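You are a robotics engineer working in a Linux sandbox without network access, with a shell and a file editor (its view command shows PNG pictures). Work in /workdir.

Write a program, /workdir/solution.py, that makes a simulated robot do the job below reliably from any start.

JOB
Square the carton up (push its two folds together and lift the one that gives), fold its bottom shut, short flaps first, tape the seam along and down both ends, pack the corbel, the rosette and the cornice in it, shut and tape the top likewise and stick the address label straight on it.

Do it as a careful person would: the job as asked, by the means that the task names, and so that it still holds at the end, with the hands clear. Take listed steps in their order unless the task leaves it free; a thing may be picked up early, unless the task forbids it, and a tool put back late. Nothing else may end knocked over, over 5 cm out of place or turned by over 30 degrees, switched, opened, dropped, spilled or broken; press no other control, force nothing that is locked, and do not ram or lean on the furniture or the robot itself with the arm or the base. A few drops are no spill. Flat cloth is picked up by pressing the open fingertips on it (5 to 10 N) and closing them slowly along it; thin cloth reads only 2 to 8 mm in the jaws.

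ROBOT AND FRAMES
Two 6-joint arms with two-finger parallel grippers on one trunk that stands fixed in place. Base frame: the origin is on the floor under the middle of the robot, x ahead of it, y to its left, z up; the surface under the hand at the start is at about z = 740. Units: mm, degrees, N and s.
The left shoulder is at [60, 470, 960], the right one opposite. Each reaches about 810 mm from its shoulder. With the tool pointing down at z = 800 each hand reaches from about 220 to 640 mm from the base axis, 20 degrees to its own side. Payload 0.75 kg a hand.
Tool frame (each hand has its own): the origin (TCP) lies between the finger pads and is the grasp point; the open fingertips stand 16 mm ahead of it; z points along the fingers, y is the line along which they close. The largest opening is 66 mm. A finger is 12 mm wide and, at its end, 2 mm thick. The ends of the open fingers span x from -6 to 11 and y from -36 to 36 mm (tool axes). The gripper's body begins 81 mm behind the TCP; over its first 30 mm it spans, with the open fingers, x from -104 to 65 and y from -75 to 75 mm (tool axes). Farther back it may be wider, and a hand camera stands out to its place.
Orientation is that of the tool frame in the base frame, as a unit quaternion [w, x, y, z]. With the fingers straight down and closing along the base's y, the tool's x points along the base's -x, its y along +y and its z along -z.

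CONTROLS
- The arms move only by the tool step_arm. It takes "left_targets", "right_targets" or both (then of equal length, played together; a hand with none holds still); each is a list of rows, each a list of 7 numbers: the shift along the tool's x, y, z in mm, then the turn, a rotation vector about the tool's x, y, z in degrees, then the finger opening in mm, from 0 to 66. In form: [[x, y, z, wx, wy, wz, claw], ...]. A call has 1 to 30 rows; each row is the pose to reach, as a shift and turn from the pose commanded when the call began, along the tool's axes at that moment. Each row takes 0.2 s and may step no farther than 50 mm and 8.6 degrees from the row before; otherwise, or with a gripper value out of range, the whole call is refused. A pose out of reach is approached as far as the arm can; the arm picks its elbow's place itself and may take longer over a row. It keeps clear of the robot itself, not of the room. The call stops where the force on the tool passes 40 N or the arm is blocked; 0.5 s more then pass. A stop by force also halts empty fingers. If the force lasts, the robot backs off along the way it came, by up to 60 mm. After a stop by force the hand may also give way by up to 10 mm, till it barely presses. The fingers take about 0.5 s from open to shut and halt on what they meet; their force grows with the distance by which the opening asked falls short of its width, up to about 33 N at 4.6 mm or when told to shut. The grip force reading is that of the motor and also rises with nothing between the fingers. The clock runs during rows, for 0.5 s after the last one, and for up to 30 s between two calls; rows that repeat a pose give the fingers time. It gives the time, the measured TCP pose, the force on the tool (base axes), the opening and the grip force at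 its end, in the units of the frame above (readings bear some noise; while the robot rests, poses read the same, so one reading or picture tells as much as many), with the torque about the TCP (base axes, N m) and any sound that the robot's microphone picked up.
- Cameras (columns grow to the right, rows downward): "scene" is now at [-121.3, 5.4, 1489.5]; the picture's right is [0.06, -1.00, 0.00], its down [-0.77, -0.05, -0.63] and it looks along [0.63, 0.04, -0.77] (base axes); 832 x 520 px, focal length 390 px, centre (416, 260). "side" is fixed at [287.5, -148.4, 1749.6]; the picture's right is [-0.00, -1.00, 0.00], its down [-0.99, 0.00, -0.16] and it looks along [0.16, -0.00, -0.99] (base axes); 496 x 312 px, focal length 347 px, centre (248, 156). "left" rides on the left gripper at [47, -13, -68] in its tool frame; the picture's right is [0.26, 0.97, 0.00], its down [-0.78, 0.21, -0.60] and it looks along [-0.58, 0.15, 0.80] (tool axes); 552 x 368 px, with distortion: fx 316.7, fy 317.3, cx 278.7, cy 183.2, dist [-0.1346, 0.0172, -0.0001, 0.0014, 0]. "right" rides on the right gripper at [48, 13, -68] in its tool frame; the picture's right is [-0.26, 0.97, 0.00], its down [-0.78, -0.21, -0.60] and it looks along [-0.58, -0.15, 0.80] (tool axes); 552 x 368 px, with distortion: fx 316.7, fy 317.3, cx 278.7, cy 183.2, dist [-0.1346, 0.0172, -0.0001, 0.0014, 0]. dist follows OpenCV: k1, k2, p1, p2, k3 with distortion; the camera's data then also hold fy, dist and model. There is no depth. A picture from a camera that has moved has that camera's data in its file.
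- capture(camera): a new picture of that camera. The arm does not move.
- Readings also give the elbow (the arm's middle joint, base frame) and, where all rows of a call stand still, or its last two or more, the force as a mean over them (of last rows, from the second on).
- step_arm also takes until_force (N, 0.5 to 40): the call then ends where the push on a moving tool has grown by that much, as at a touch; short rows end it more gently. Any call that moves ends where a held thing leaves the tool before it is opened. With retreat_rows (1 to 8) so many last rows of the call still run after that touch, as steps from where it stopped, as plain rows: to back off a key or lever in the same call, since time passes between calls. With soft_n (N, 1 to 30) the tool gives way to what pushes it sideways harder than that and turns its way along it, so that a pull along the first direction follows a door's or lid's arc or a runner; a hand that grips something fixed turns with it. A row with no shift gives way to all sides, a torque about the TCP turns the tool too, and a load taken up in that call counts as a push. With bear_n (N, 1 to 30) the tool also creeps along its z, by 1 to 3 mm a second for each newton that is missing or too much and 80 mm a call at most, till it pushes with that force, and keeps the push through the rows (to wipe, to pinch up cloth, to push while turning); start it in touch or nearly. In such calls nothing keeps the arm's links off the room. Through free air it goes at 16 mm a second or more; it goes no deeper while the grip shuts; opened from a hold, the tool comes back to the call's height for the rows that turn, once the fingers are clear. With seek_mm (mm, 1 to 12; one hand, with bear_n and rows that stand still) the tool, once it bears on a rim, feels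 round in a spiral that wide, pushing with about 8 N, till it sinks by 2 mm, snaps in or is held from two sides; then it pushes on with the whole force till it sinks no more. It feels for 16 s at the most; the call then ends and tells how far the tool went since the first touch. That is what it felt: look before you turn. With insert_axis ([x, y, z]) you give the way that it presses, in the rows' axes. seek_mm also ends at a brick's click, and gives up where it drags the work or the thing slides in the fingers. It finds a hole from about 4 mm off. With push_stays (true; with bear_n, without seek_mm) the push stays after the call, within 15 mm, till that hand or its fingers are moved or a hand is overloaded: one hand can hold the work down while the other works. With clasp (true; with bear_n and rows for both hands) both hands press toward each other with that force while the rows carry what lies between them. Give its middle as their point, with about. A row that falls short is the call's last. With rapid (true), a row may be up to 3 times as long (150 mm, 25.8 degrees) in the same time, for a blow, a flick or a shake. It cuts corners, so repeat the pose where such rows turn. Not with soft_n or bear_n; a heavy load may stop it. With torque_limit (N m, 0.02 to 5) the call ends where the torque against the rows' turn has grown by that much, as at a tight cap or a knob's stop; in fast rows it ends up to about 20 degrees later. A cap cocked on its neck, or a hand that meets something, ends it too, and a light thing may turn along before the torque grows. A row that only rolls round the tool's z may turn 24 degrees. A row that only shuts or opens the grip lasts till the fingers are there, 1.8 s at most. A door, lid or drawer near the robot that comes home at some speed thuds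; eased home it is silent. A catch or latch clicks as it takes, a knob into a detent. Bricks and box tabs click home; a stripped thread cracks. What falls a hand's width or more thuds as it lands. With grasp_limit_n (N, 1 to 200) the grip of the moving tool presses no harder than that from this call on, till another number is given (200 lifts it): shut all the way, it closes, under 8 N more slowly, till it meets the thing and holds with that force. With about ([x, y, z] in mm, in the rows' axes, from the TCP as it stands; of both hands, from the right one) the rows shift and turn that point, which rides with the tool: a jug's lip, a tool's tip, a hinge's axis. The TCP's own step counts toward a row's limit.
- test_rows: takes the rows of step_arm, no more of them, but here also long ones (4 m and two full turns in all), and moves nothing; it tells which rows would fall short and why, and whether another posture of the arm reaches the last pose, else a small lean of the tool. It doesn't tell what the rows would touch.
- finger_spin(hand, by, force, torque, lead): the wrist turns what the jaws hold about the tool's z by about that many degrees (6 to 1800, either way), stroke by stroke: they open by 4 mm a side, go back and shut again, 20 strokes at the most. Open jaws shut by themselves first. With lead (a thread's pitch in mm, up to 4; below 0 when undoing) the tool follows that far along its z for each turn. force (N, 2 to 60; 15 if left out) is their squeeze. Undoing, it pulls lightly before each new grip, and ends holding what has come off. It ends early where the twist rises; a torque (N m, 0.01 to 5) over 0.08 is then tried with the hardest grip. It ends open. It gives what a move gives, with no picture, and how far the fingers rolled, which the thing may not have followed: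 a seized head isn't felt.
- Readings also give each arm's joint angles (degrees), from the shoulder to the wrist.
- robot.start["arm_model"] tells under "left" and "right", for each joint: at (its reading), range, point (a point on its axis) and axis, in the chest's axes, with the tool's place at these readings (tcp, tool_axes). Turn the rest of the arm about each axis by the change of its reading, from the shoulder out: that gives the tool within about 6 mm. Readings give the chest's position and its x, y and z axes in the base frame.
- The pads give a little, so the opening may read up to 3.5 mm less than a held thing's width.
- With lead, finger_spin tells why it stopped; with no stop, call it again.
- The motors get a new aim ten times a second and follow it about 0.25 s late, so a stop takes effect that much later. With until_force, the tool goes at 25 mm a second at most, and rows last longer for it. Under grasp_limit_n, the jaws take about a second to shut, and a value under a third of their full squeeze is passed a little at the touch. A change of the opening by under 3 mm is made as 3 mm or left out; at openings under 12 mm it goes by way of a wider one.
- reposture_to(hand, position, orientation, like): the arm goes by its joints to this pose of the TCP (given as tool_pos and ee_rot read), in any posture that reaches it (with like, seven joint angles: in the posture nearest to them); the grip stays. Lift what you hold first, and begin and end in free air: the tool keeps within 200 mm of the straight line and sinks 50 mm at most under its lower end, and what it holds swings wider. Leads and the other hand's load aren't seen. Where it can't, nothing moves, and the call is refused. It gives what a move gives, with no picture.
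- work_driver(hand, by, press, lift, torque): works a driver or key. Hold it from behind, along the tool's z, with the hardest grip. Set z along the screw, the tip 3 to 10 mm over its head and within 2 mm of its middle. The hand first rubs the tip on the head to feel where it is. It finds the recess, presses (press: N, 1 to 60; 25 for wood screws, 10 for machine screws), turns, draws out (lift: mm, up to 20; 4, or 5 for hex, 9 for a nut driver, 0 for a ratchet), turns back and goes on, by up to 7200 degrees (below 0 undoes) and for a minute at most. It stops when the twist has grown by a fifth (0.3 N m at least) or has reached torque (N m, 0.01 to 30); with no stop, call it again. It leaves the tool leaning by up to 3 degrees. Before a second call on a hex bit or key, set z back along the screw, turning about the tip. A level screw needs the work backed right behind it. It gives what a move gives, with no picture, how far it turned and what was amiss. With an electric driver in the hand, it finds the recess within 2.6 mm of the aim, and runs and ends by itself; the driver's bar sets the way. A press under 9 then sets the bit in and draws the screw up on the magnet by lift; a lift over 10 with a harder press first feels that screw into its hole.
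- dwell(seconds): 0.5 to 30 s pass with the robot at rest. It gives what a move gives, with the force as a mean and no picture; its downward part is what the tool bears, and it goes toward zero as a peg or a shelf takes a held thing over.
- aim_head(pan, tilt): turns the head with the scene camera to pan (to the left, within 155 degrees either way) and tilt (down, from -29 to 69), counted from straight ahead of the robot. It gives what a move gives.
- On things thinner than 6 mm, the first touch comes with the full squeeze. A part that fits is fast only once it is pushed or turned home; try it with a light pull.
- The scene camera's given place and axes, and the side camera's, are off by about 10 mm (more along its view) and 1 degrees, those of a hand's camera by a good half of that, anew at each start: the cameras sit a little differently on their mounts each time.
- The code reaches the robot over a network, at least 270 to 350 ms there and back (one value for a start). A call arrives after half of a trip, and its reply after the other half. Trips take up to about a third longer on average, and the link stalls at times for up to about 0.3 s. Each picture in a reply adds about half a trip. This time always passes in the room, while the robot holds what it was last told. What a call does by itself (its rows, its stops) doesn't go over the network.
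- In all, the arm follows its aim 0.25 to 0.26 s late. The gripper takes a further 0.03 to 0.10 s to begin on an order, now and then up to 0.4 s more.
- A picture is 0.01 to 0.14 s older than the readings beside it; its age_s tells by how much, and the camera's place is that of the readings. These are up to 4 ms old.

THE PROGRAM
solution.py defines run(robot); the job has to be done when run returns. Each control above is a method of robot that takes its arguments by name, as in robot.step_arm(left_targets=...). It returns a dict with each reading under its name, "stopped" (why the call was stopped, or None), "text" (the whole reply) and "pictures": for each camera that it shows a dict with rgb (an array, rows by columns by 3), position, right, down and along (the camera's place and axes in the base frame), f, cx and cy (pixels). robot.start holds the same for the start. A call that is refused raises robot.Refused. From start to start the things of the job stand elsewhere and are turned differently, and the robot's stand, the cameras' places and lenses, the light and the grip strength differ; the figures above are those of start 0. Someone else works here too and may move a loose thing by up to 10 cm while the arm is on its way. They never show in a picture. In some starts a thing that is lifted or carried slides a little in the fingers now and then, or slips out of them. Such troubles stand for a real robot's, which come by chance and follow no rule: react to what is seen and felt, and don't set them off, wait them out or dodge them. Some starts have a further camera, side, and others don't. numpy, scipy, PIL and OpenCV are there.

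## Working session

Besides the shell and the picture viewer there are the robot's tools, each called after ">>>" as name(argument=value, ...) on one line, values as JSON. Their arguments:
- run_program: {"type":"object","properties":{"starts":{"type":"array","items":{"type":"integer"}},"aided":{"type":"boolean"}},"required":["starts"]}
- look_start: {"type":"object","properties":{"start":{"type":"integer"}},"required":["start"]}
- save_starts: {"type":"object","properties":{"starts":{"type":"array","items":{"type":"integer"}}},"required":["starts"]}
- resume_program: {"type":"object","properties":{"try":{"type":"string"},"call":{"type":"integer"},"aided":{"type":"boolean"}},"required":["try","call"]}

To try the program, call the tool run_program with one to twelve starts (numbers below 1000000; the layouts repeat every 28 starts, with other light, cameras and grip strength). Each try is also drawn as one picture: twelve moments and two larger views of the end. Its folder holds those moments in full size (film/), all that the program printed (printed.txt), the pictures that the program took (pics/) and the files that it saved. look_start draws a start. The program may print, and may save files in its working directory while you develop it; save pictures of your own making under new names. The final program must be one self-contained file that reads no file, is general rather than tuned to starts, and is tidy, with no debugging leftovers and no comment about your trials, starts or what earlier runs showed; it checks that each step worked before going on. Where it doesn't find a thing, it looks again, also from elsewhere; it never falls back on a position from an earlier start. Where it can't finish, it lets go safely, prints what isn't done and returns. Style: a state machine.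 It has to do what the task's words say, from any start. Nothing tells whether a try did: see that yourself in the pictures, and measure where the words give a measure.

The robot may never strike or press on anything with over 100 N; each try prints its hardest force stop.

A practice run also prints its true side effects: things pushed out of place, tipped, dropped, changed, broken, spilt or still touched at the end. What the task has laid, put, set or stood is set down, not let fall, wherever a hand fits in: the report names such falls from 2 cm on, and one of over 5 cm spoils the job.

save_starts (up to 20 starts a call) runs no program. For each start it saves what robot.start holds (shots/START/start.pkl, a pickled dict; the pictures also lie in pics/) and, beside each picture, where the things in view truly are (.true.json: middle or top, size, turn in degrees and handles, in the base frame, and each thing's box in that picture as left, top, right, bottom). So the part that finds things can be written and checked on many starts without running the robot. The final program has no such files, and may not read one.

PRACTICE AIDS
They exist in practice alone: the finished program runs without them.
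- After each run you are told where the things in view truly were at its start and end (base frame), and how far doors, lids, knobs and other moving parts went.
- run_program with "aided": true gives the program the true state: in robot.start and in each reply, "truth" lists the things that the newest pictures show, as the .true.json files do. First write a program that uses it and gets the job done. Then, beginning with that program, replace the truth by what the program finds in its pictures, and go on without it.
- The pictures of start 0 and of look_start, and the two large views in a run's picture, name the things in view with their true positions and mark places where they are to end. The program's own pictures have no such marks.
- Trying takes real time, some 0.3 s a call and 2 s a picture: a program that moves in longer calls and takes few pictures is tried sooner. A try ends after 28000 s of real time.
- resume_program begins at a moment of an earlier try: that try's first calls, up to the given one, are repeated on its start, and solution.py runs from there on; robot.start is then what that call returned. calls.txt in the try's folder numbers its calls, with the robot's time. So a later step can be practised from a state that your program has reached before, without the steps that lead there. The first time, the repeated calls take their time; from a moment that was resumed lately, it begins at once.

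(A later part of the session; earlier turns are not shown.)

```bash
cd /workdir; cat src/rig.py src/space.py src/dev.py
```

```text
SAG = vec(0.0, 1.8, 1.2, 2.5, 1.8, 0.0)
FRICTION = vec(0.12, 0.55, 0.55, 0.25, 0.3, 0.2)
STIFFNESS = np.radians(vec(75.0, 130.0, 160.0, 30.0, 60.0, 20.0))


class Trouble(Exception):
    """A step did not work."""


class Arm:
    """One arm: where it is meant to be, what it was told, where it reads, and how its joints give."""

    def __init__(self, hand):
        self.hand = hand
        self.play, self.run, self.nudge = np.zeros(6), np.zeros(6), np.zeros(6)
        self.give = np.c_[SAG, FRICTION, np.zeros((6, 2))]
        self.doubt = np.array([np.diag([(0.3 * s) ** 2, (0.5 * f) ** 2, (0.4 * s) ** 2, 0.04])
                               for s, f in zip(SAG, FRICTION)])
        self.grip, self.load, self.push, self.point = 66.0, 0.0, np.zeros(3), np.zeros(3)
        self.bias = np.zeros(6)
        self.reading = self.at = self.told = self.want = self.q = self.q_want = None
        self.force = self.moment = self.opening = self.squeeze = None

    def read(self, reply):
        h = self.hand
        self.reading = pose(reply[h + "_tool_pos"], from_quat(reply[h + "_ee_rot"]))
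        self.at = nudged(self.reading, self.bias)
        self.q = np.delete(np.array(reply[h + "_joint angles"], float), 2)
        q = inverse(h, self.reading, self.q)
        if q is not None and np.abs(q - self.q).max() < 1.0:
            self.q = q
        self.force, self.moment = np.array(reply[h + "_ft_force"]), np.array(reply[h + "_moment"])
        self.opening, self.squeeze = reply[h + "_opening"], reply[h + "_grasp_force"]

    def correct(self, bias):
        """Takes a new estimate of the twist from the read pose of the tool to its true one."""
        self.want, self.at, self.bias = nudged(self.as_read(self.want), bias), nudged(self.reading, bias), bias

    def as_read(self, T):
        return nudged(T, -self.bias)

    def rest_here(self, told=None):
        self.told, self.want, self.q_want = self.reading if told is None else told, self.at, self.q.copy()
        self.play[:] = self.run[:] = 0
        self.keep_order()
        self.doubt[:, 3, 3] += (FRICTION + 0.1) ** 2

    def terms(self, q):
        lever = -jacobian(self.hand, q)[2]
        return np.c_[lever, -self.play, lever * self.load, np.ones(6)]

    def lead(self, q):
        """By how much each joint's command has to differ from its angle."""
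        return self.push @ jacobian(self.hand, q, self.point)[:3] / STIFFNESS - (self.terms(q) * self.give).sum(1)

    def keep_order(self, change=0.0):
        q = inverse(self.hand, self.told, self.q_want)
        if q is not None:
            self.nudge = np.clip(q + change - self.q_want - self.lead(self.q_want), -3, 3)

    def order(self, T):
        """The command that makes the soft joints come to rest at T."""
        q = inverse(self.hand, self.as_read(T), self.q_want)
        if margin(q) < 0:
            raise Trouble(f"the {self.hand} hand cannot reach {np.round(T[:3, 3])}")
        dq = q - self.q_want
        self.play = np.clip(self.play + dq / 0.2, -1, 1)
        self.run = np.where(dq * self.run >= 0, self.run + dq, dq)
        self.nudge *= math.exp(-np.abs(dq[:3]).max() / 1.5 - np.abs(dq[3:]).max() / 4.0)
        self.want, self.q_want = T, q
        return forward(self.hand, q + self.lead(q) + self.nudge)[0]

    def learn(self):
        """After a move through free air: a Kalman step on each joint's sag and friction."""
        q = inverse(self.hand, self.told, self.q)
        if q is None:
            return
        for j, x in enumerate(self.terms(self.q_want)):
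            if abs(self.run[j]) > 1.0:
                P = self.doubt[j]
                P[3, 3] += 0.01
                gain = P @ x / (x @ P @ x + (0.03 if j < 3 else 0.1))
                self.give[j] += gain * np.clip(self.q[j] - q[j] - x @ self.give[j], -1.5, 1.5)
                P -= np.outer(gain, x @ P)
        self.give[:, 1] = np.clip(self.give[:, 1], 0.3 * FRICTION, 2.5 * FRICTION)
        self.run[:] = 0
        self.keep_order()

    def trim(self):
        """Changes the command by the distance between the wanted and the read pose."""
        error = self.q_want - self.q
        error[np.abs(error) < 0.08] = 0
        play = np.where((error * self.play > 0.5 * np.abs(error)) | (error == 0), self.play, 0.7 * np.sign(error))
        change = 0.9 * error + self.give[:, 1] * (play - self.play)
        self.play = play
        self.keep_order(change)


class Rig:
    """Moves both arms along paths of base-frame poses."""

    def __init__(self, robot):
        self.robot = robot
        self.left, self.right = Arm("left"), Arm("right")
        self.arms = {"left": self.left, "right": self.right}
        self.clock = 0.0
        self.read(robot.start)
        for arm in self.arms.values():
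            arm.rest_here()

    def read(self, reply):
        for arm in self.arms.values():
            arm.read(reply)
        self.clock, self.reply = reply["clock"], reply

    def look(self, camera):
        return Camera(self.robot.capture(camera=camera)["pictures"][camera])

    def wait(self, seconds):
        self.read(self.robot.dwell(seconds=seconds))

    def by_joints(self, hand, T, bend=None):
        """The path on which the joints turn evenly to where T needs them; bend is the wrist's sign there."""
        arm = self.arms[hand]
        start = arm.q_want
        end = posture(hand, arm.as_read(T), bend or np.sign(start[4]))
        if margin(end) < 0:
            raise Trouble(f"the {hand} hand cannot reach {np.round(T[:3, 3])}")
        stations = [start, end]
        if start[4] * end[4] < 0:
            middle = start + (end - start) * start[4] / (start[4] - end[4])
            stations[1:1] = [np.r_[middle[:4], 17.5 * np.sign(q[4]), middle[5]] for q in (start, end)]
        path = []
        for a, b in zip(stations, stations[1:]):
            n = math.ceil(np.abs((b - a) * vec(2, 2, 1.5, 1, 1, 1)).max() / 5.01)
            path += [nudged(forward(hand, a + (b - a) * s)[0], arm.bias) for s in np.linspace(0, 1, n + 1)[1:]]
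        return path

    def move(self, left=None, right=None, speed=150.0, grips=None, hold=0, **options):
        """Runs through the poses given for each hand (lists of equal length); tells why it stopped."""
        paths = {h: [p] if isinstance(p, np.ndarray) else list(p)
                 for h, p in (("left", left), ("right", right)) if p is not None}
        for h, g in (grips or {}).items():
            self.arms[h].grip = g
        step, twist = min(speed * 0.2, 36.0), min(max(speed * 0.045, 2.0), 6.0)
        rows = {h: [] for h in paths}
        for k in range(max(len(p) for p in paths.values())):
            legs = {h: (p[min(k, len(p)) - 1] if k else self.arms[h].want, p[min(k, len(p) - 1)])
                    for h, p in paths.items()}
            n = max(1, math.ceil(max(max(d / step, a / twist) for d, a in (gap(*leg) for leg in legs.values()))))
            for h, leg in legs.items():
                rows[h] += [blend(*leg, (i + 1) / n) for i in range(n)]
        for h in rows:
            rows[h] += rows[h][-1:] * hold
        count = len(next(iter(rows.values())))
        size = math.ceil(count / math.ceil(count / 28))
        for i in range(0, count, size):
            stop = self.send({h: r[i:i + size] for h, r in rows.items()}, options)
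            if stop:
                return stop
        return None

    def send(self, rows, options):
        orders = {h: [self.arms[h].order(T) for T in r] for h, r in rows.items()}
        jumps = [gap(self.arms[h].told, o[0]) for h, o in orders.items()]
        extra = math.ceil(max(max(d / 48.0, a / 8.3) for d, a in jumps)) - 1
        targets = {}
        for h, o in orders.items():
            arm = self.arms[h]
            o[:0] = [blend(arm.told, o[0], (i + 1) / (extra + 1)) for i in range(extra)]
            steps = [inv(arm.told) @ T for T in o]
            targets[h + "_targets"] = [[*D[:3, 3].tolist(), *rotvec(D[:3, :3]).tolist(), float(arm.grip)] for D in steps]
        self.read(self.robot.step_arm(**targets, **options))
        stop = self.reply["stopped"]
        for h, o in orders.items():
            arm = self.arms[h]
            if h + " hand out of reach" in self.reply["text"]:
                stop = stop or "out of reach"
                arm.rest_here(forward(h, arm.q + arm.lead(arm.q))[0])
            elif not self.reply["stopped"] and "bear_n" not in options:
                arm.told = o[-1]
            elif stop and "row's line" in self.reply["text"]:
                line = [blend(A, B, s) for A, B in zip([arm.told] + o, o) for s in np.linspace(0, 1, 6)]
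                arm.rest_here(min(line, key=lambda T: np.dot(gap(T, arm.reading), (1.0, 0.5))))
            else:
                arm.rest_here()
        if stop and "now the measured one" in self.reply["text"]:
            for arm in self.arms.values():
                arm.rest_here()
        return stop

    def settle(self, *hands, within=1.5, rounds=3):
        """Trims the commands till the hands read where they are meant to be."""
        for _ in range(rounds):
            off = [h for h in hands if np.dot(gap(self.arms[h].at, self.arms[h].want), (1.0, 1.0)) > within + 0.5]
            if not off:
                return
            for h in off:
                self.arms[h].trim()
            self.send({h: [self.arms[h].want] * 2 for h in off}, {})

    def go(self, left=None, right=None, within=1.5, **options):
        """A move through free air that ends where it is meant to."""
        stop = self.move(left, right, **options)
        if not stop:
            hands = [h for h, p in (("left", left), ("right", right)) if p is not None]
            for h in hands:
                self.arms[h].learn()
            self.settle(*hands, within=within)
        return stop

    def fingers(self, hand, opening, **options):
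        self.arms[hand].grip = opening
        self.read(self.robot.step_arm(**{hand + "_targets": [[0.0] * 6 + [float(opening)]] * 2}, **options))
        if self.reply["stopped"] and "now the measured one" in self.reply["text"]:
            for arm in self.arms.values():
                arm.rest_here()
        return self.arms[hand].opening


TABLE, DECK = 740.0, 833.0


def cs(degrees):
    return math.cos(math.radians(degrees)), math.sin(math.radians(degrees))


def tip(point, R):
    """The tool pose that has the middle between the fingertips at a point."""
    return pose(np.asarray(point, float) - 16.0 * R[:, 2], R)


def tip_of(T):
    return T[:3, 3] + 16.0 * T[:3, 2]


def raised(T, height):
    return shifted(T, height * EZ)


def heading_of(T):
    return math.degrees(math.atan2(T[1, 0], T[0, 0]))


def placed(x, y, z, heading):
    return pose(vec(x, y, z), turn(EZ, heading))


def bearing(hand, point):
    d = point - shoulder(hand)
    return math.degrees(math.atan2(d[1], d[0]))


def lattice(x, y, z, step=19.0):
    """Points on the faces of a box."""
    axes = [np.linspace(a, b, max(2, math.ceil(abs(b - a) / step) + 1)) for a, b in (x, y, z)]
    P = np.stack(np.meshgrid(*axes, indexing="ij"), -1).reshape(-1, 3)
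    return P[((P == P.min(0)) | (P == P.max(0))).any(1)]


BODY = np.vstack([lattice((-22, 22), (-75, 75), (-135, -81)), lattice((-104, -66), (-24, 24), (-137, -98)),
                  lattice((28, 65), (-28, 28), (-100, -60)), lattice((-32, 32), (-32, 32), (-225, -135), 32.0)])


def fingers_at(opening):
    """Points on the outer corners of both fingers, in the tool frame."""
    return np.array([(a * (6 + 0.3 * d), b * (opening / 2 + 2 + 0.27 * d), 16.0 - d)
                     for d in (0, 8, 16, 30, 45, 60, 80) for a in (-1, 0, 1) for b in (-1, 1)])


def clearance(points, blocks):
    """The least distance from points to blocks, each given by the pose of its foot and its size."""
    least = 999.0
    for foot, size in blocks:
        d = np.abs(apply(inv(foot), points) - vec(0, 0, size[2] / 2)) - np.asarray(size) / 2
        least = min(least, float((np.linalg.norm(np.maximum(d, 0), axis=1) + np.minimum(d.max(1), 0)).min()))
    return least


def at_ease(arm, T):
    """Whether the arm reaches T with its wrist bent down and with room to give."""
    if max(np.linalg.norm(A[:3, 3] - HAND * A[:3, 2] - shoulder(arm.hand)) for A in (T, arm.as_read(T))) > 592:
        return False
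    q = posture(arm.hand, arm.as_read(T), 1)
    return margin(q) > 6 and q[4] > 20


def around(arm, B):
    """A level path round the shoulder on which the tool turns about the vertical, and little else."""
    A, S = arm.want, shoulder(arm.hand)
    M = B[:3, :3] @ A[:3, :3].T
    yaw = math.degrees(math.atan2(M[1, 0] - M[0, 1], M[0, 0] + M[1, 1]))
    rest = rotvec(turn(EZ, -yaw) @ M)
    ends = [vec(np.hypot(*(T[:2, 3] - S[:2])), bearing(arm.hand, T[:3, 3]), T[2, 3]) for T in (A, B)]
    for yaw in (yaw, yaw - math.copysign(360, yaw)):
        path = []
        for u in np.linspace(0, 1, 13 + int(abs(yaw) / 12))[1:]:
            r, a, z = ends[0] * (1 - u) + ends[1] * u
            path.append(pose(vec(*(S[:2] + r * vec(*cs(a))), z), turn(EZ, yaw * u) @ from_rotvec(rest * u) @ A[:3, :3]))
        if follow(arm.hand, map(arm.as_read, path), arm.q_want)[0] > 2:
            return path
    return None


class Frame:
    """Coordinates on a thing: s along its heading, n to the left of that, z up from a level on it."""

    def __init__(self, foot, level=0.0):
        self.T, self.heading = raised(foot, level), heading_of(foot)

    def point(self, s, n, z):
        return apply(self.T, vec(s, n, z))

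    def vector(self, s, n, z):
        return self.T[:3, :3] @ vec(s, n, z)

    def tip(self, s, n, z, heading=0.0, lean=0.0, roll=0.0, tilt=0.0):
        """Fingertips at a point; a tilt tips the fingers to the left of their heading."""
        h = self.heading + heading
        return tip(self.point(s, n, z), turn(vec(*cs(h), 0), tilt) @ aim(h, lean, roll))


import pickle, os, time, sys
np.set_printoptions(precision=1, suppress=True, linewidth=200)
_LOG = open('log.txt', 'w')
def say(*a):
    print(*a, file=_LOG, flush=True)

class Spy:
    """Counts calls and keeps the newest truth."""
    def __init__(self, robot, n=0):
        self.r, self.n, self.start, self.Refused = robot, n, robot.start, robot.Refused
        self.truth = {}
        self.note(robot.start)
    def note(self, rep):
        for t in rep.get('truth') or []:
            self.truth[t['name']] = dict(t, n=self.n)
    def __getattr__(self, name):
        def f(**kw):
            self.n += 1
            rep = getattr(self.r, name)(**kw)
            self.note(rep)
            if rep.get('stopped'): say('   STOP', self.n, [l for l in rep['text'].split('\n') if 'stopped' in l])
            for l in rep['text'].split('\n'):
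                if 'sound' in l or 'heard' in l or 'short' in l: say('   ', self.n, l[:500])
            return rep
        return f

def carton_state(spy):
    t = spy.truth
    c = t.get('carton', {})
    s = f"c{[int(v) for v in c.get('centre',[])]} y{c.get('yaw')} t{c.get('tilt')}{'' if c.get('n')==spy.n else '?'} "
    for w in ('left', 'back', 'right'):
        k = f'carton {w} wall'
        if k in t: s += f"{w[0].upper()}={t[k]['now']:.0f}{'' if t[k]['n']==spy.n else '?'} "
    for e in ('bottom', 'top'):
        s += e[0] + '['
        for w in ('left', 'right', 'front', 'back'):
            k = f'carton {w} {e} flap'
            s += (f"{t[k]['now']:.0f}{'' if t[k]['n']==spy.n else '?'} " if k in t else '- ')
        s += '] '
    return s

def show(rig, tag, cams=('scene',)):
    for c in cams: rig.look(c)
    say(f'#{rig.robot.n} {tag}:', carton_state(rig.robot), '|', *[f"{h[0]} e{(a.at[:3,3]-a.want[:3,3]).round().astype(int)} F{a.force.round().astype(int)}" for h, a in rig.arms.items()])

def mark(rig, name, **extra):
    rig.wait(0.5)
    pickle.dump((rig.robot.n, {h: a.__dict__ for h, a in rig.arms.items()}, rig.robot.truth, extra), open(f'mark_{name}.pkl', 'wb'))
    say(f'MARK {name} call {rig.robot.n}')

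def resume(robot, run, name):
    import glob
    n, arms, truth, extra = pickle.load(open(glob.glob(f'/workdir/runs/{run}*/mark_{name}.pkl')[0], 'rb'))
    rig = Rig(Spy(robot, n))
    rig.robot.truth = {**truth, **rig.robot.truth}
    for h, d in arms.items():
        assert gap(d['at'], rig.arms[h].at)[0] < 3
        rig.arms[h].__dict__.update(d)
    return rig, extra

JLOG = []
_send = Rig.send
def send_logged(self, rows, options):
    stop = _send(self, rows, options)
    for h in rows:
        a = self.arms[h]
        JLOG.append(dict(n=self.robot.n, h=h, qw=a.q_want.copy(), qc=inverse(h, a.told, a.q), q=inverse(h, a.at, a.q), play=a.play.copy(), bias=a.give[:,1].copy(), F=a.force, M=a.moment, e=a.at[:3,3]-a.want[:3,3], stop=stop, t=self.clock, load=a.load))
    pickle.dump(JLOG, open('jlog.pkl', 'wb'))
    return stop
Rig.send = send_logged

def frame(rig, name='carton'):
    t = rig.robot.truth[name]
    return pose([*t['centre'][:2], 740.0], turn(EZ, t['yaw'] + 90)), t['yaw'] + 90
def tips(arm):
    return arm.at[:3, 3] + 16 * arm.at[:3, 2]
def fresh(robot, n):
    rig = Rig(Spy(robot, n))
    for a in rig.arms.values(): a.grip = round(a.opening)
    return rig
def stood_frame(rig):
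    """x: along the seam to the far right end, y: across to the left; origin on the table."""
    t = rig.robot.truth
    F, B = vec(*t['carton']['centre']), vec(*t['carton back wall']['centre'])
    h = wrap(t['carton']['yaw'] + 45, 180) - 45
    return pose([*((F + B) / 2)[:2], 740.0], turn(EZ, h)), h
def stood2(rig):
    t = rig.robot.truth
    F, B = vec(*t['carton']['centre']), vec(*t['carton back wall']['centre'])
    h = wrap(t['carton']['yaw'] + 65, 180) - 65
    return pose([*((F + B) / 2)[:2], 740.0], turn(EZ, h)), h
def gun_true(rig, guess):
    """Roller frame of the gun from the truth."""
    from scipy.optimize import least_squares
    t = rig.robot.truth['red tape gun']; c = vec(*t['centre']); d = vec(*t['handles'][0]) - c
    def res(w):
        Rm = guess[:3, :3] @ from_rotvec(w); a = Rm[:, 0]
        return np.r_[Rm @ vec(-93.7, -17.7, 0) - d, 2 * (math.degrees(math.acos(np.clip(Rm[2, 2], -1, 1))) - t['tilt']),
                     2 * math.hypot(a[0], a[1]) * wrap(math.degrees(math.atan2(a[1], a[0])) - t['yaw']) * (abs(a[2]) < 0.9), 0.01 * w]
    r = least_squares(res, np.zeros(3)); Rm = guess[:3, :3] @ from_rotvec(r.x)
    return pose(c, Rm) @ pose(vec(140.5, -49.5, 0)), np.abs(r.fun).max()
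SHOTS = []
_look = Rig.look
def look_logged(self, camera):
    c = _look(self, camera)
    SHOTS.append(dict(n=self.robot.n, cam=camera, camera=c.__dict__.copy(), truth=dict(self.robot.truth), arms={h: dict(q=a.q.copy(), at=a.at.copy(), opening=a.opening, play=a.play.copy(), load=a.load, push=a.push.copy()) for h, a in self.arms.items()}))
    pickle.dump(SHOTS[-1], open(f'shot_{self.robot.n:04d}_{camera}.pkl', 'wb'))
    return c
Rig.look = look_logged
```

```bash
cd /workdir; cat src/fit.py src/shapes.py
```

```text
class Solid:
    """A convex body between two polygons with the same number of corners."""

    def __init__(self, base, top):
        self.base, self.top = np.array(base, float), np.array(top, float)
        k = len(self.base)
        i, j = np.arange(k), (np.arange(k) + 1) % k
        self.corners = P = np.vstack([self.base, self.top])
        normals = np.vstack([np.cross(P[k + j] - P[i], P[k + i] - P[j])]
                            + [np.cross(Q[i], Q[j]).sum(0) for Q in (self.base - P[0], self.top - P[k])])
        anchors = P[np.r_[i, 0, k]]
        outward = np.sign(((anchors - P.mean(0)) * normals).sum(1))
        self.normals = normals * (outward / np.linalg.norm(normals, axis=1))[:, None]
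        self.offsets = (self.normals * anchors).sum(1)
        self.edges = np.vstack([np.c_[i, j, i, 0 * i + k], np.c_[k + i, k + j, i, 0 * i + k + 1], np.c_[j, k + j, i, j]])

    def moved(self, T):
        return Solid(apply(T, self.base), apply(T, self.top))

    def holds(self, points):
        return (points @ self.normals.T < self.offsets).all(1)

    def hit(self, eye, rays):
        """At which multiple of each ray it enters the body; infinite where it misses."""
        slope = rays @ self.normals.T
        t = (self.offsets - self.normals @ eye) / np.where(np.abs(slope) < 1e-9, 1e-9, slope)
        enter, leave = np.where(slope < 0, t, 0).max(1), np.where(slope < 0, np.inf, t).min(1)
        return np.where(enter < leave, enter, np.inf)


def block(x, y, z):
    return Solid(*[[(x[0], y[0], h), (x[1], y[0], h), (x[1], y[1], h), (x[0], y[1], h)] for h in z])


def drum(x, y, radius, z, sides=20):
    return Solid(*[[(x + radius * cs(a)[0], y + radius * cs(a)[1], h) for a in np.arange(sides) * 360 / sides] for h in z])


def rod(a, b, radius):
    z = unit(b - a)
    x = unit(np.cross(z, (0.01, 0.02, 1.0)))
    return drum(0, 0, radius, (-radius / 2, np.linalg.norm(b - a) + radius / 2), 6).moved(pose(a, np.c_[x, np.cross(z, x), z]))


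def nearest(solids, eye, rays):
    return np.min([s.hit(eye, rays) for s in solids] + [np.full(len(rays), np.inf)], axis=0)


class Shape:
    """Solids, and the mix of the logarithms of red, green and blue in which they stand out.

    inner weighs the edges inside the outline, doubt those on it where the colours step the wrong way.
    """

    def __init__(self, solids, paint, inner=0.5, doubt=0.0):
        self.solids, self.paint, self.inner, self.doubt = solids, np.float32(paint), inner, doubt

    def at(self, T):
        return [s.moved(T) for s in self.solids]


class Outline:
    """Points on the edges of a shape that a camera sees, with how they move as the shape does."""

    def __init__(self, camera, shape, T, blockers=(), spacing=4.0, most=450):
        eye = apply(inv(T), camera.T[:3, 3])
        pixel = max(np.linalg.norm(s.corners.mean(0) - eye) for s in shape.solids) / camera.f[0]
        points, along, outward, creased = [], [], [], []
        for s in shape.solids:
            facing = s.normals @ eye > s.offsets
            for a, b, f, g in s.edges:
                crease = facing[f] and facing[g] and s.normals[f] @ s.normals[g] < 0.6
                d = s.corners[b] - s.corners[a]
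                n = round(np.linalg.norm(d) / (spacing * pixel))
                if n and (facing[f] != facing[g] or crease):
                    side = unit(np.cross(d, s.corners[a] - eye))
                    line = s.corners[a] + np.outer((np.arange(n) + 0.5) / n, d)
                    lean = (s.normals[f] - s.normals[g]) * 0.8
                    points.append(line)
                    creased.append(crease & ~np.any([o.holds(line + k * lean) for o in shape.solids for k in (-1, 1)], 0))
                    along += [unit(d)] * n
                    outward += [side * np.sign(side @ (s.corners[a] - s.corners.mean(0)))] * n
        P, along, outward, creased = np.vstack(points), np.array(along), np.array(outward), np.concatenate(creased)
        rays = P - eye
        far = np.linalg.norm(rays, axis=1)
        seen = (nearest(shape.solids, eye, rays) > 1 - 0.8 / far) & (apply(inv(camera.T) @ T, P)[:, 2] > 25)
        seen &= nearest(blockers, camera.T[:3, 3], rays @ T[:3, :3].T) > 1
        close = nearest(shape.solids, eye, rays + outward * (far * 0.3 / camera.f[0])[:, None])
        beyond = nearest(shape.solids, eye, rays + outward * (far * 3.0 / camera.f[0])[:, None])
        outer = np.isinf(close) & np.isinf(beyond)
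        clear = np.minimum(np.abs(close - 1), np.abs(beyond - 1)) * far > 6
        seen &= outer | ((shape.inner > 0) & (clear | creased))
        keep = np.flatnonzero(seen)
        keep = keep[::max(1, math.ceil(len(keep) / most))]
        self.camera, self.local, self.outer = camera, P[keep], outer[keep]
        self.along, self.outward = along[keep], outward[keep]
        self.weight = np.where(self.outer, 1.0, shape.inner)
        self.place(T)

    def place(self, T):
        P = apply(T, self.local)
        self.pixels = self.camera.project(P)
        flow = np.stack([self.camera.project(P + e) - self.pixels for e in np.eye(3)], -1)
        tangent, out = [np.einsum("nij,nj->ni", flow, v @ T[:3, :3].T) for v in (self.along, self.outward)]
        self.tangent = tangent / (np.linalg.norm(tangent, axis=1)[:, None] + 1e-9)
        normal = self.tangent[:, ::-1] * (1, -1)
        self.normal = normal * np.sign((normal * out).sum(1))[:, None]
        self.flow = np.concatenate([flow, np.radians(np.cross((P - T[:3, 3])[:, None], flow))], -1)


class View:
    """A picture made ready for finding edges in it, with the parts masked that the robot hides."""

    SOFT = 0.045
    TURNS = 16

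    def __init__(self, camera, hiding=()):
        self.camera = camera
        self.log = cv2.GaussianBlur(np.log(camera.rgb.astype(np.float32) + 12), (0, 0), 0.8)
        self.grey = self.log @ np.float32([0.33, 0.34, 0.33])
        h, w = self.grey.shape
        grid = np.stack(np.meshgrid(np.arange(1.5, w, 4), np.arange(1.5, h, 4)), -1)
        free = np.isinf(nearest(hiding, camera.T[:3, 3], camera.rays(grid))).reshape(grid.shape[:2])
        free = cv2.resize(free.astype(np.uint8), (w, h), interpolation=cv2.INTER_NEAREST)
        self.free = cv2.erode(free, np.ones((5, 5), np.uint8), borderValue=0).astype(np.float32)
        self.maps = {}

    @staticmethod
    def at(image, pixels):
        uv = pixels.astype(np.float32)
        return cv2.remap(image, uv[..., 0], uv[..., 1], cv2.INTER_LINEAR)

    def responses(self, paint, reach):
        """For each direction of an outer, then of an inner edge: how near such an edge each pixel is."""
        key = (paint.tobytes(), reach)
        if key not in self.maps:
            if any(k[0] != key[0] for k in self.maps):
                self.maps.clear()
            layers, hidden = [], np.uint8(self.free == 0)
            for image, signed in ((self.log @ paint, True), (self.grey, False)):
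                size, angle = cv2.cartToPolar(*(cv2.Sobel(image, cv2.CV_32F, *d, scale=-0.125) for d in ((1, 0), (0, 1))))
                strength = np.uint8(255 * size ** 2 / (size ** 2 + self.SOFT ** 2) * self.free)
                angle = np.uint8(angle * (255.9 / math.tau))
                for k in range(self.TURNS if signed else self.TURNS // 2):
                    cosine = np.cos((np.arange(256) / 256 - k / self.TURNS) * math.tau)
                    table = np.uint8(255 * np.clip((cosine if signed else np.abs(cosine)) * 6 - 4.7, 0, 1))
                    r = cv2.multiply(strength, cv2.LUT(angle, table), scale=1 / 255)
                    r = cv2.blur(cv2.dilate(r, np.ones((reach, reach), np.uint8)), (reach, reach))
                    layers.append(cv2.copyTo(hidden * np.uint8(76), hidden, r))
            self.maps[key] = np.array(layers)
        return self.maps[key]

    def scores(self, outline, paint, twists, reach):
        maps = self.responses(paint, reach)
        some = slice(None, None, max(1, len(outline.local) // 110))
        normal, weight = outline.normal[some], outline.weight[some]
        layer = np.rint(np.arctan2(normal[:, 1], normal[:, 0]) / math.tau * self.TURNS).astype(int) % self.TURNS
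        layer = np.where(outline.outer[some], layer, self.TURNS + layer % (self.TURNS // 2))
        u, v = [np.clip(outline.pixels[some, i] + 0.5 + twists @ outline.flow[some, i].T, 0, maps.shape[2 - i] - 1).astype(int)
                for i in (0, 1)]
        return maps[layer, v, u] @ weight / (255 * weight.sum())

    def edges(self, outline, shape, reach):
        """The offset of the best edge along each point's normal, its strength, and whether the point shows."""
        steps = np.arange(-reach - 3, reach + 3.1, 0.5)
        line = outline.pixels[:, None] + outline.normal[:, None] * steps[:, None]
        profile = sum(self.at(self.log, line + k * outline.tangent[:, None]) for k in (-1.5, 0, 1.5)) / 3
        slope = np.linalg.norm(profile[:, 2:] - profile[:, :-2], axis=2)[:, 3:-3] / math.sqrt(3)
        step = (profile[:, :-8] - profile[:, 8:]) @ shape.paint
        gate = np.where(outline.outer[:, None], np.clip(step / 0.12, shape.doubt, 1), 1.0)
        peak = (slope[:, 1:-1] >= slope[:, :-2]) & (slope[:, 1:-1] > slope[:, 2:])
        strength = (gate * slope ** 2 / (slope ** 2 + self.SOFT ** 2))[:, 1:-1] * peak
        rows = np.arange(len(slope))
        k = np.argmax(strength * np.exp(-(steps[5:-5] / reach) ** 2), axis=1)
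        a, b, c = (slope[rows, k + i] for i in range(3))
        offset = steps[5 + k] + 0.25 * np.clip((a - c) / np.minimum(a - 2 * b + c, -1e-6), -1, 1)
        shows = self.at(self.free, outline.pixels[:, None])[:, 0] > 0.5
        return offset, strength[rows, k] * shows, shows


class Fit:
    """Where a shape appears in a view, given a guess and the covariance of the twist by which that is off."""

    def __init__(self, view, shape, guess, spread, blockers=(), draws=3000):
        self.view, self.shape, self.guess, self.spread = view, shape, guess, spread
        self.twist, self.known, self.quality, self.count, self.score = np.zeros(6), np.zeros((6, 6)), 0.0, 0.0, 0.0
        for width, share in ((1.3, 1.0), (0.5, 0.4)):
            self.outline = Outline(view.camera, shape, nudged(guess, self.twist), blockers)
            if len(self.outline.local) > 5:
                starts = self.search(int(draws * share), width) + [self.twist]
                self.score, self.twist, self.known, self.quality, self.count = max(map(self.refine, starts), key=lambda r: r[0])
        self.T = nudged(guess, self.twist)

    def search(self, draws, width):
        """A few different twists that lay the outline on edges of the picture."""
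        rng, root = np.random.default_rng(0), np.linalg.cholesky(self.spread)
        z, z0 = rng.normal(size=(draws, 6)) * width, np.linalg.solve(root, self.twist)
        for reach, jitter in ((7, 0.3), (5, 0.15), (3, 0.0)):
            score = self.view.scores(self.outline, self.shape.paint, z @ root.T, reach) - 0.004 * ((z + z0) ** 2).sum(1)
            z = z[np.argsort(-score)[:max(1, draws // 40)]]
            if jitter:
                z = np.vstack([z] + [z + rng.normal(size=z.shape) * jitter * width * f for f in np.linspace(0.2, 1, 20)])
        starts = []
        for twist in z @ root.T + self.twist:
            if len(starts) < 2 and all(np.abs(self.outline.flow @ (twist - t)).mean() > 3 for t in starts):
                starts.append(twist)
        return starts

    def refine(self, twist):
        o, prior = self.outline, np.linalg.inv(self.spread)
        for reach in (6, 4, 3, 2):
            o.place(nudged(self.guess, twist))
            offset, strength, shows = self.view.edges(o, self.shape, reach)
            J, change = np.einsum("ni,nij->nj", o.normal, o.flow), np.zeros(6)
            for scale in (0.6, 0.4, 0.3):
                miss = offset - J @ change
                w = o.weight * strength / (1 + (miss / (scale * reach)) ** 2) ** 2
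                w *= min(1.0, 40.0 / (w.sum() + 1e-6))
                known = J.T @ (J * w[:, None])
                change = np.linalg.solve(known + prior, J.T @ (w * offset) - prior @ twist)
            twist = twist + change
        found = (o.weight * strength * np.exp(-((offset - J @ change) / 1.3) ** 2)).sum()
        shown = (o.weight * shows).sum()
        score = (found + 0.3 * (o.weight.sum() - shown)) / o.weight.sum() - 0.004 * twist @ prior @ twist
        return score, twist, known, found / max(shown, 1.0), found


WARM, PALE, PINK, DARK = (1.0, 0.0, -0.8), (0.5, 0.3, 0.2), (1.2, -0.6, -0.3), (-0.33, -0.34, -0.33)


def finger_solids(opening, grow=0.0, length=70.0):
    def ring(side, d):
        x0, x1 = -1.75 - 0.354 * d - grow, 7.78 + 0.203 * d + grow
        inner, outer = opening / 2 - 1.09 + 0.096 * d - grow, opening / 2 + 0.4 + 0.43 * d + grow
        return [(x, side * y, 16.0 - d) for x, y in ((x0, inner), (x1, inner), (x1, outer), (x0, outer))]
    return [Solid(ring(side, -grow), ring(side, length)) for side in (-1, 1)]


def extruded(profile, y):
    return Solid(*[[(x, side, z) for x, z in profile] for side in y])


CORBEL = Shape([block((-42.5, -34), (-24, 24), (0, 50)),
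                extruded([(-34, 0), (-5, 0), (-5, 37), (-17, 46.5), (-26, 46), (-34, 42)], (-21, 21)),
                extruded([(-5, 0), (10, 0), (10, 28), (-5, 37)], (-21, 21)),
                extruded([(10, 0), (42.5, 0), (42.5, 19), (30, 24), (10, 28)], (-21, 21))], PALE, doubt=0.6)
CORNICE = Shape([block((-55, 55), (-22, 22), (0, 18.5)), block((-54.5, 54.5), (5, 22), (18.5, 34))]
                + [block((x - 6.5, x + 6.5), (-14.5, 5), (18.5, 29)) for x in range(-42, 43, 21)], WARM)
ROSETTE = Shape([block((-26, 26), (-26, 26), (0, 21))], PINK)
FLAT = Shape([block((-48, 48), (-30, 181.5), (0, 3)), block((-124, 124), (-27, 177), (0, 3)),
              block((-120, 120), (-177, -33), (0, 3)), block((-44, 44), (30, 181.5), (6, 9)),
              block((-120, 120), (33, 178), (6, 9)), block((-48, 48), (-180.5, 30), (7.5, 10.5)),
              block((-124, 124), (-177, 28), (7.5, 10.5))], WARM, 0.3)
LABEL = Shape([block((-38, 38), (-57, 57), (-0.3, 0))], PALE, 0.0)
HANDLE = [(24, -16), (38, -16), (42, -12), (42, 12), (38, 16), (24, 16), (20, 12), (20, -12)]
GUN = Shape([drum(-104.5, 58, 54, (-24, 24), 24), Solid(*[[(x, y, z) for y, z in HANDLE] for x in (-296, -164)]),
             drum(0, 0, 12, (-24, 24), 10)], (1.0, -0.4, -0.6), 0.4, 0.3)
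ITEMS = {"corbel": CORBEL, "rosette": ROSETTE, "cornice": CORNICE}
ROBOT_DECK = block((-130, 190), (-700, 700), (790, DECK - 1))
UPRIGHT, SHUT = (0, 0, 0, 0), (90, 90, 90, 90)


def carton(upper, lower, skew=0.0):
    """The opened carton about its middle. For each end, the angles of its flaps at -s, +s, +n and -n."""
    solids = []
    for k, (heading, out, wide, high) in enumerate(((180, 105, 75, 44), (0, 105, 75, 44), (90, 75, 105, 48), (-90, 75, 105, 48))):
        wall = pose(out * vec(*cs(heading), 0), turn(EZ, heading))
        solids.append(block((-1.5, 1.5), (-wide - 1.5, wide + 1.5), (-high, high)).moved(wall))
        for end, angle in ((1, upper[k]), (-1, lower[k])):
            flap = block((-1.5, 1.5), (3 - wide, wide - 3), (0, 76 * end))
            solids.append(flap.moved(wall @ pose(end * high * EZ, turn(EY, -end * angle))))
    shear = np.eye(4)
    shear[:2, 1] = cs(skew)[::-1]
    return Shape([s.moved(shear) for s in solids], WARM, 0.5, 0.3)


def arm_solids(arm):
    joints = forward(arm.hand, arm.q)[1]
    hand = [block((-28, 28), (-82, 82), (-142, -75)), block((-112, 0), (-32, 32), (-156, -92)),
            block((0, 72), (-35, 35), (-106, -52)), block((-42, 42), (-45, 45), (-240, -135))]
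    return [rod(joints[0] - 130 * EZ, joints[0], 70), rod(joints[0], joints[2], 75), rod(joints[2], joints[3], 55)] \
        + [s.moved(arm.at) for s in hand + finger_solids(arm.opening, 4.0, 95.0)]
```

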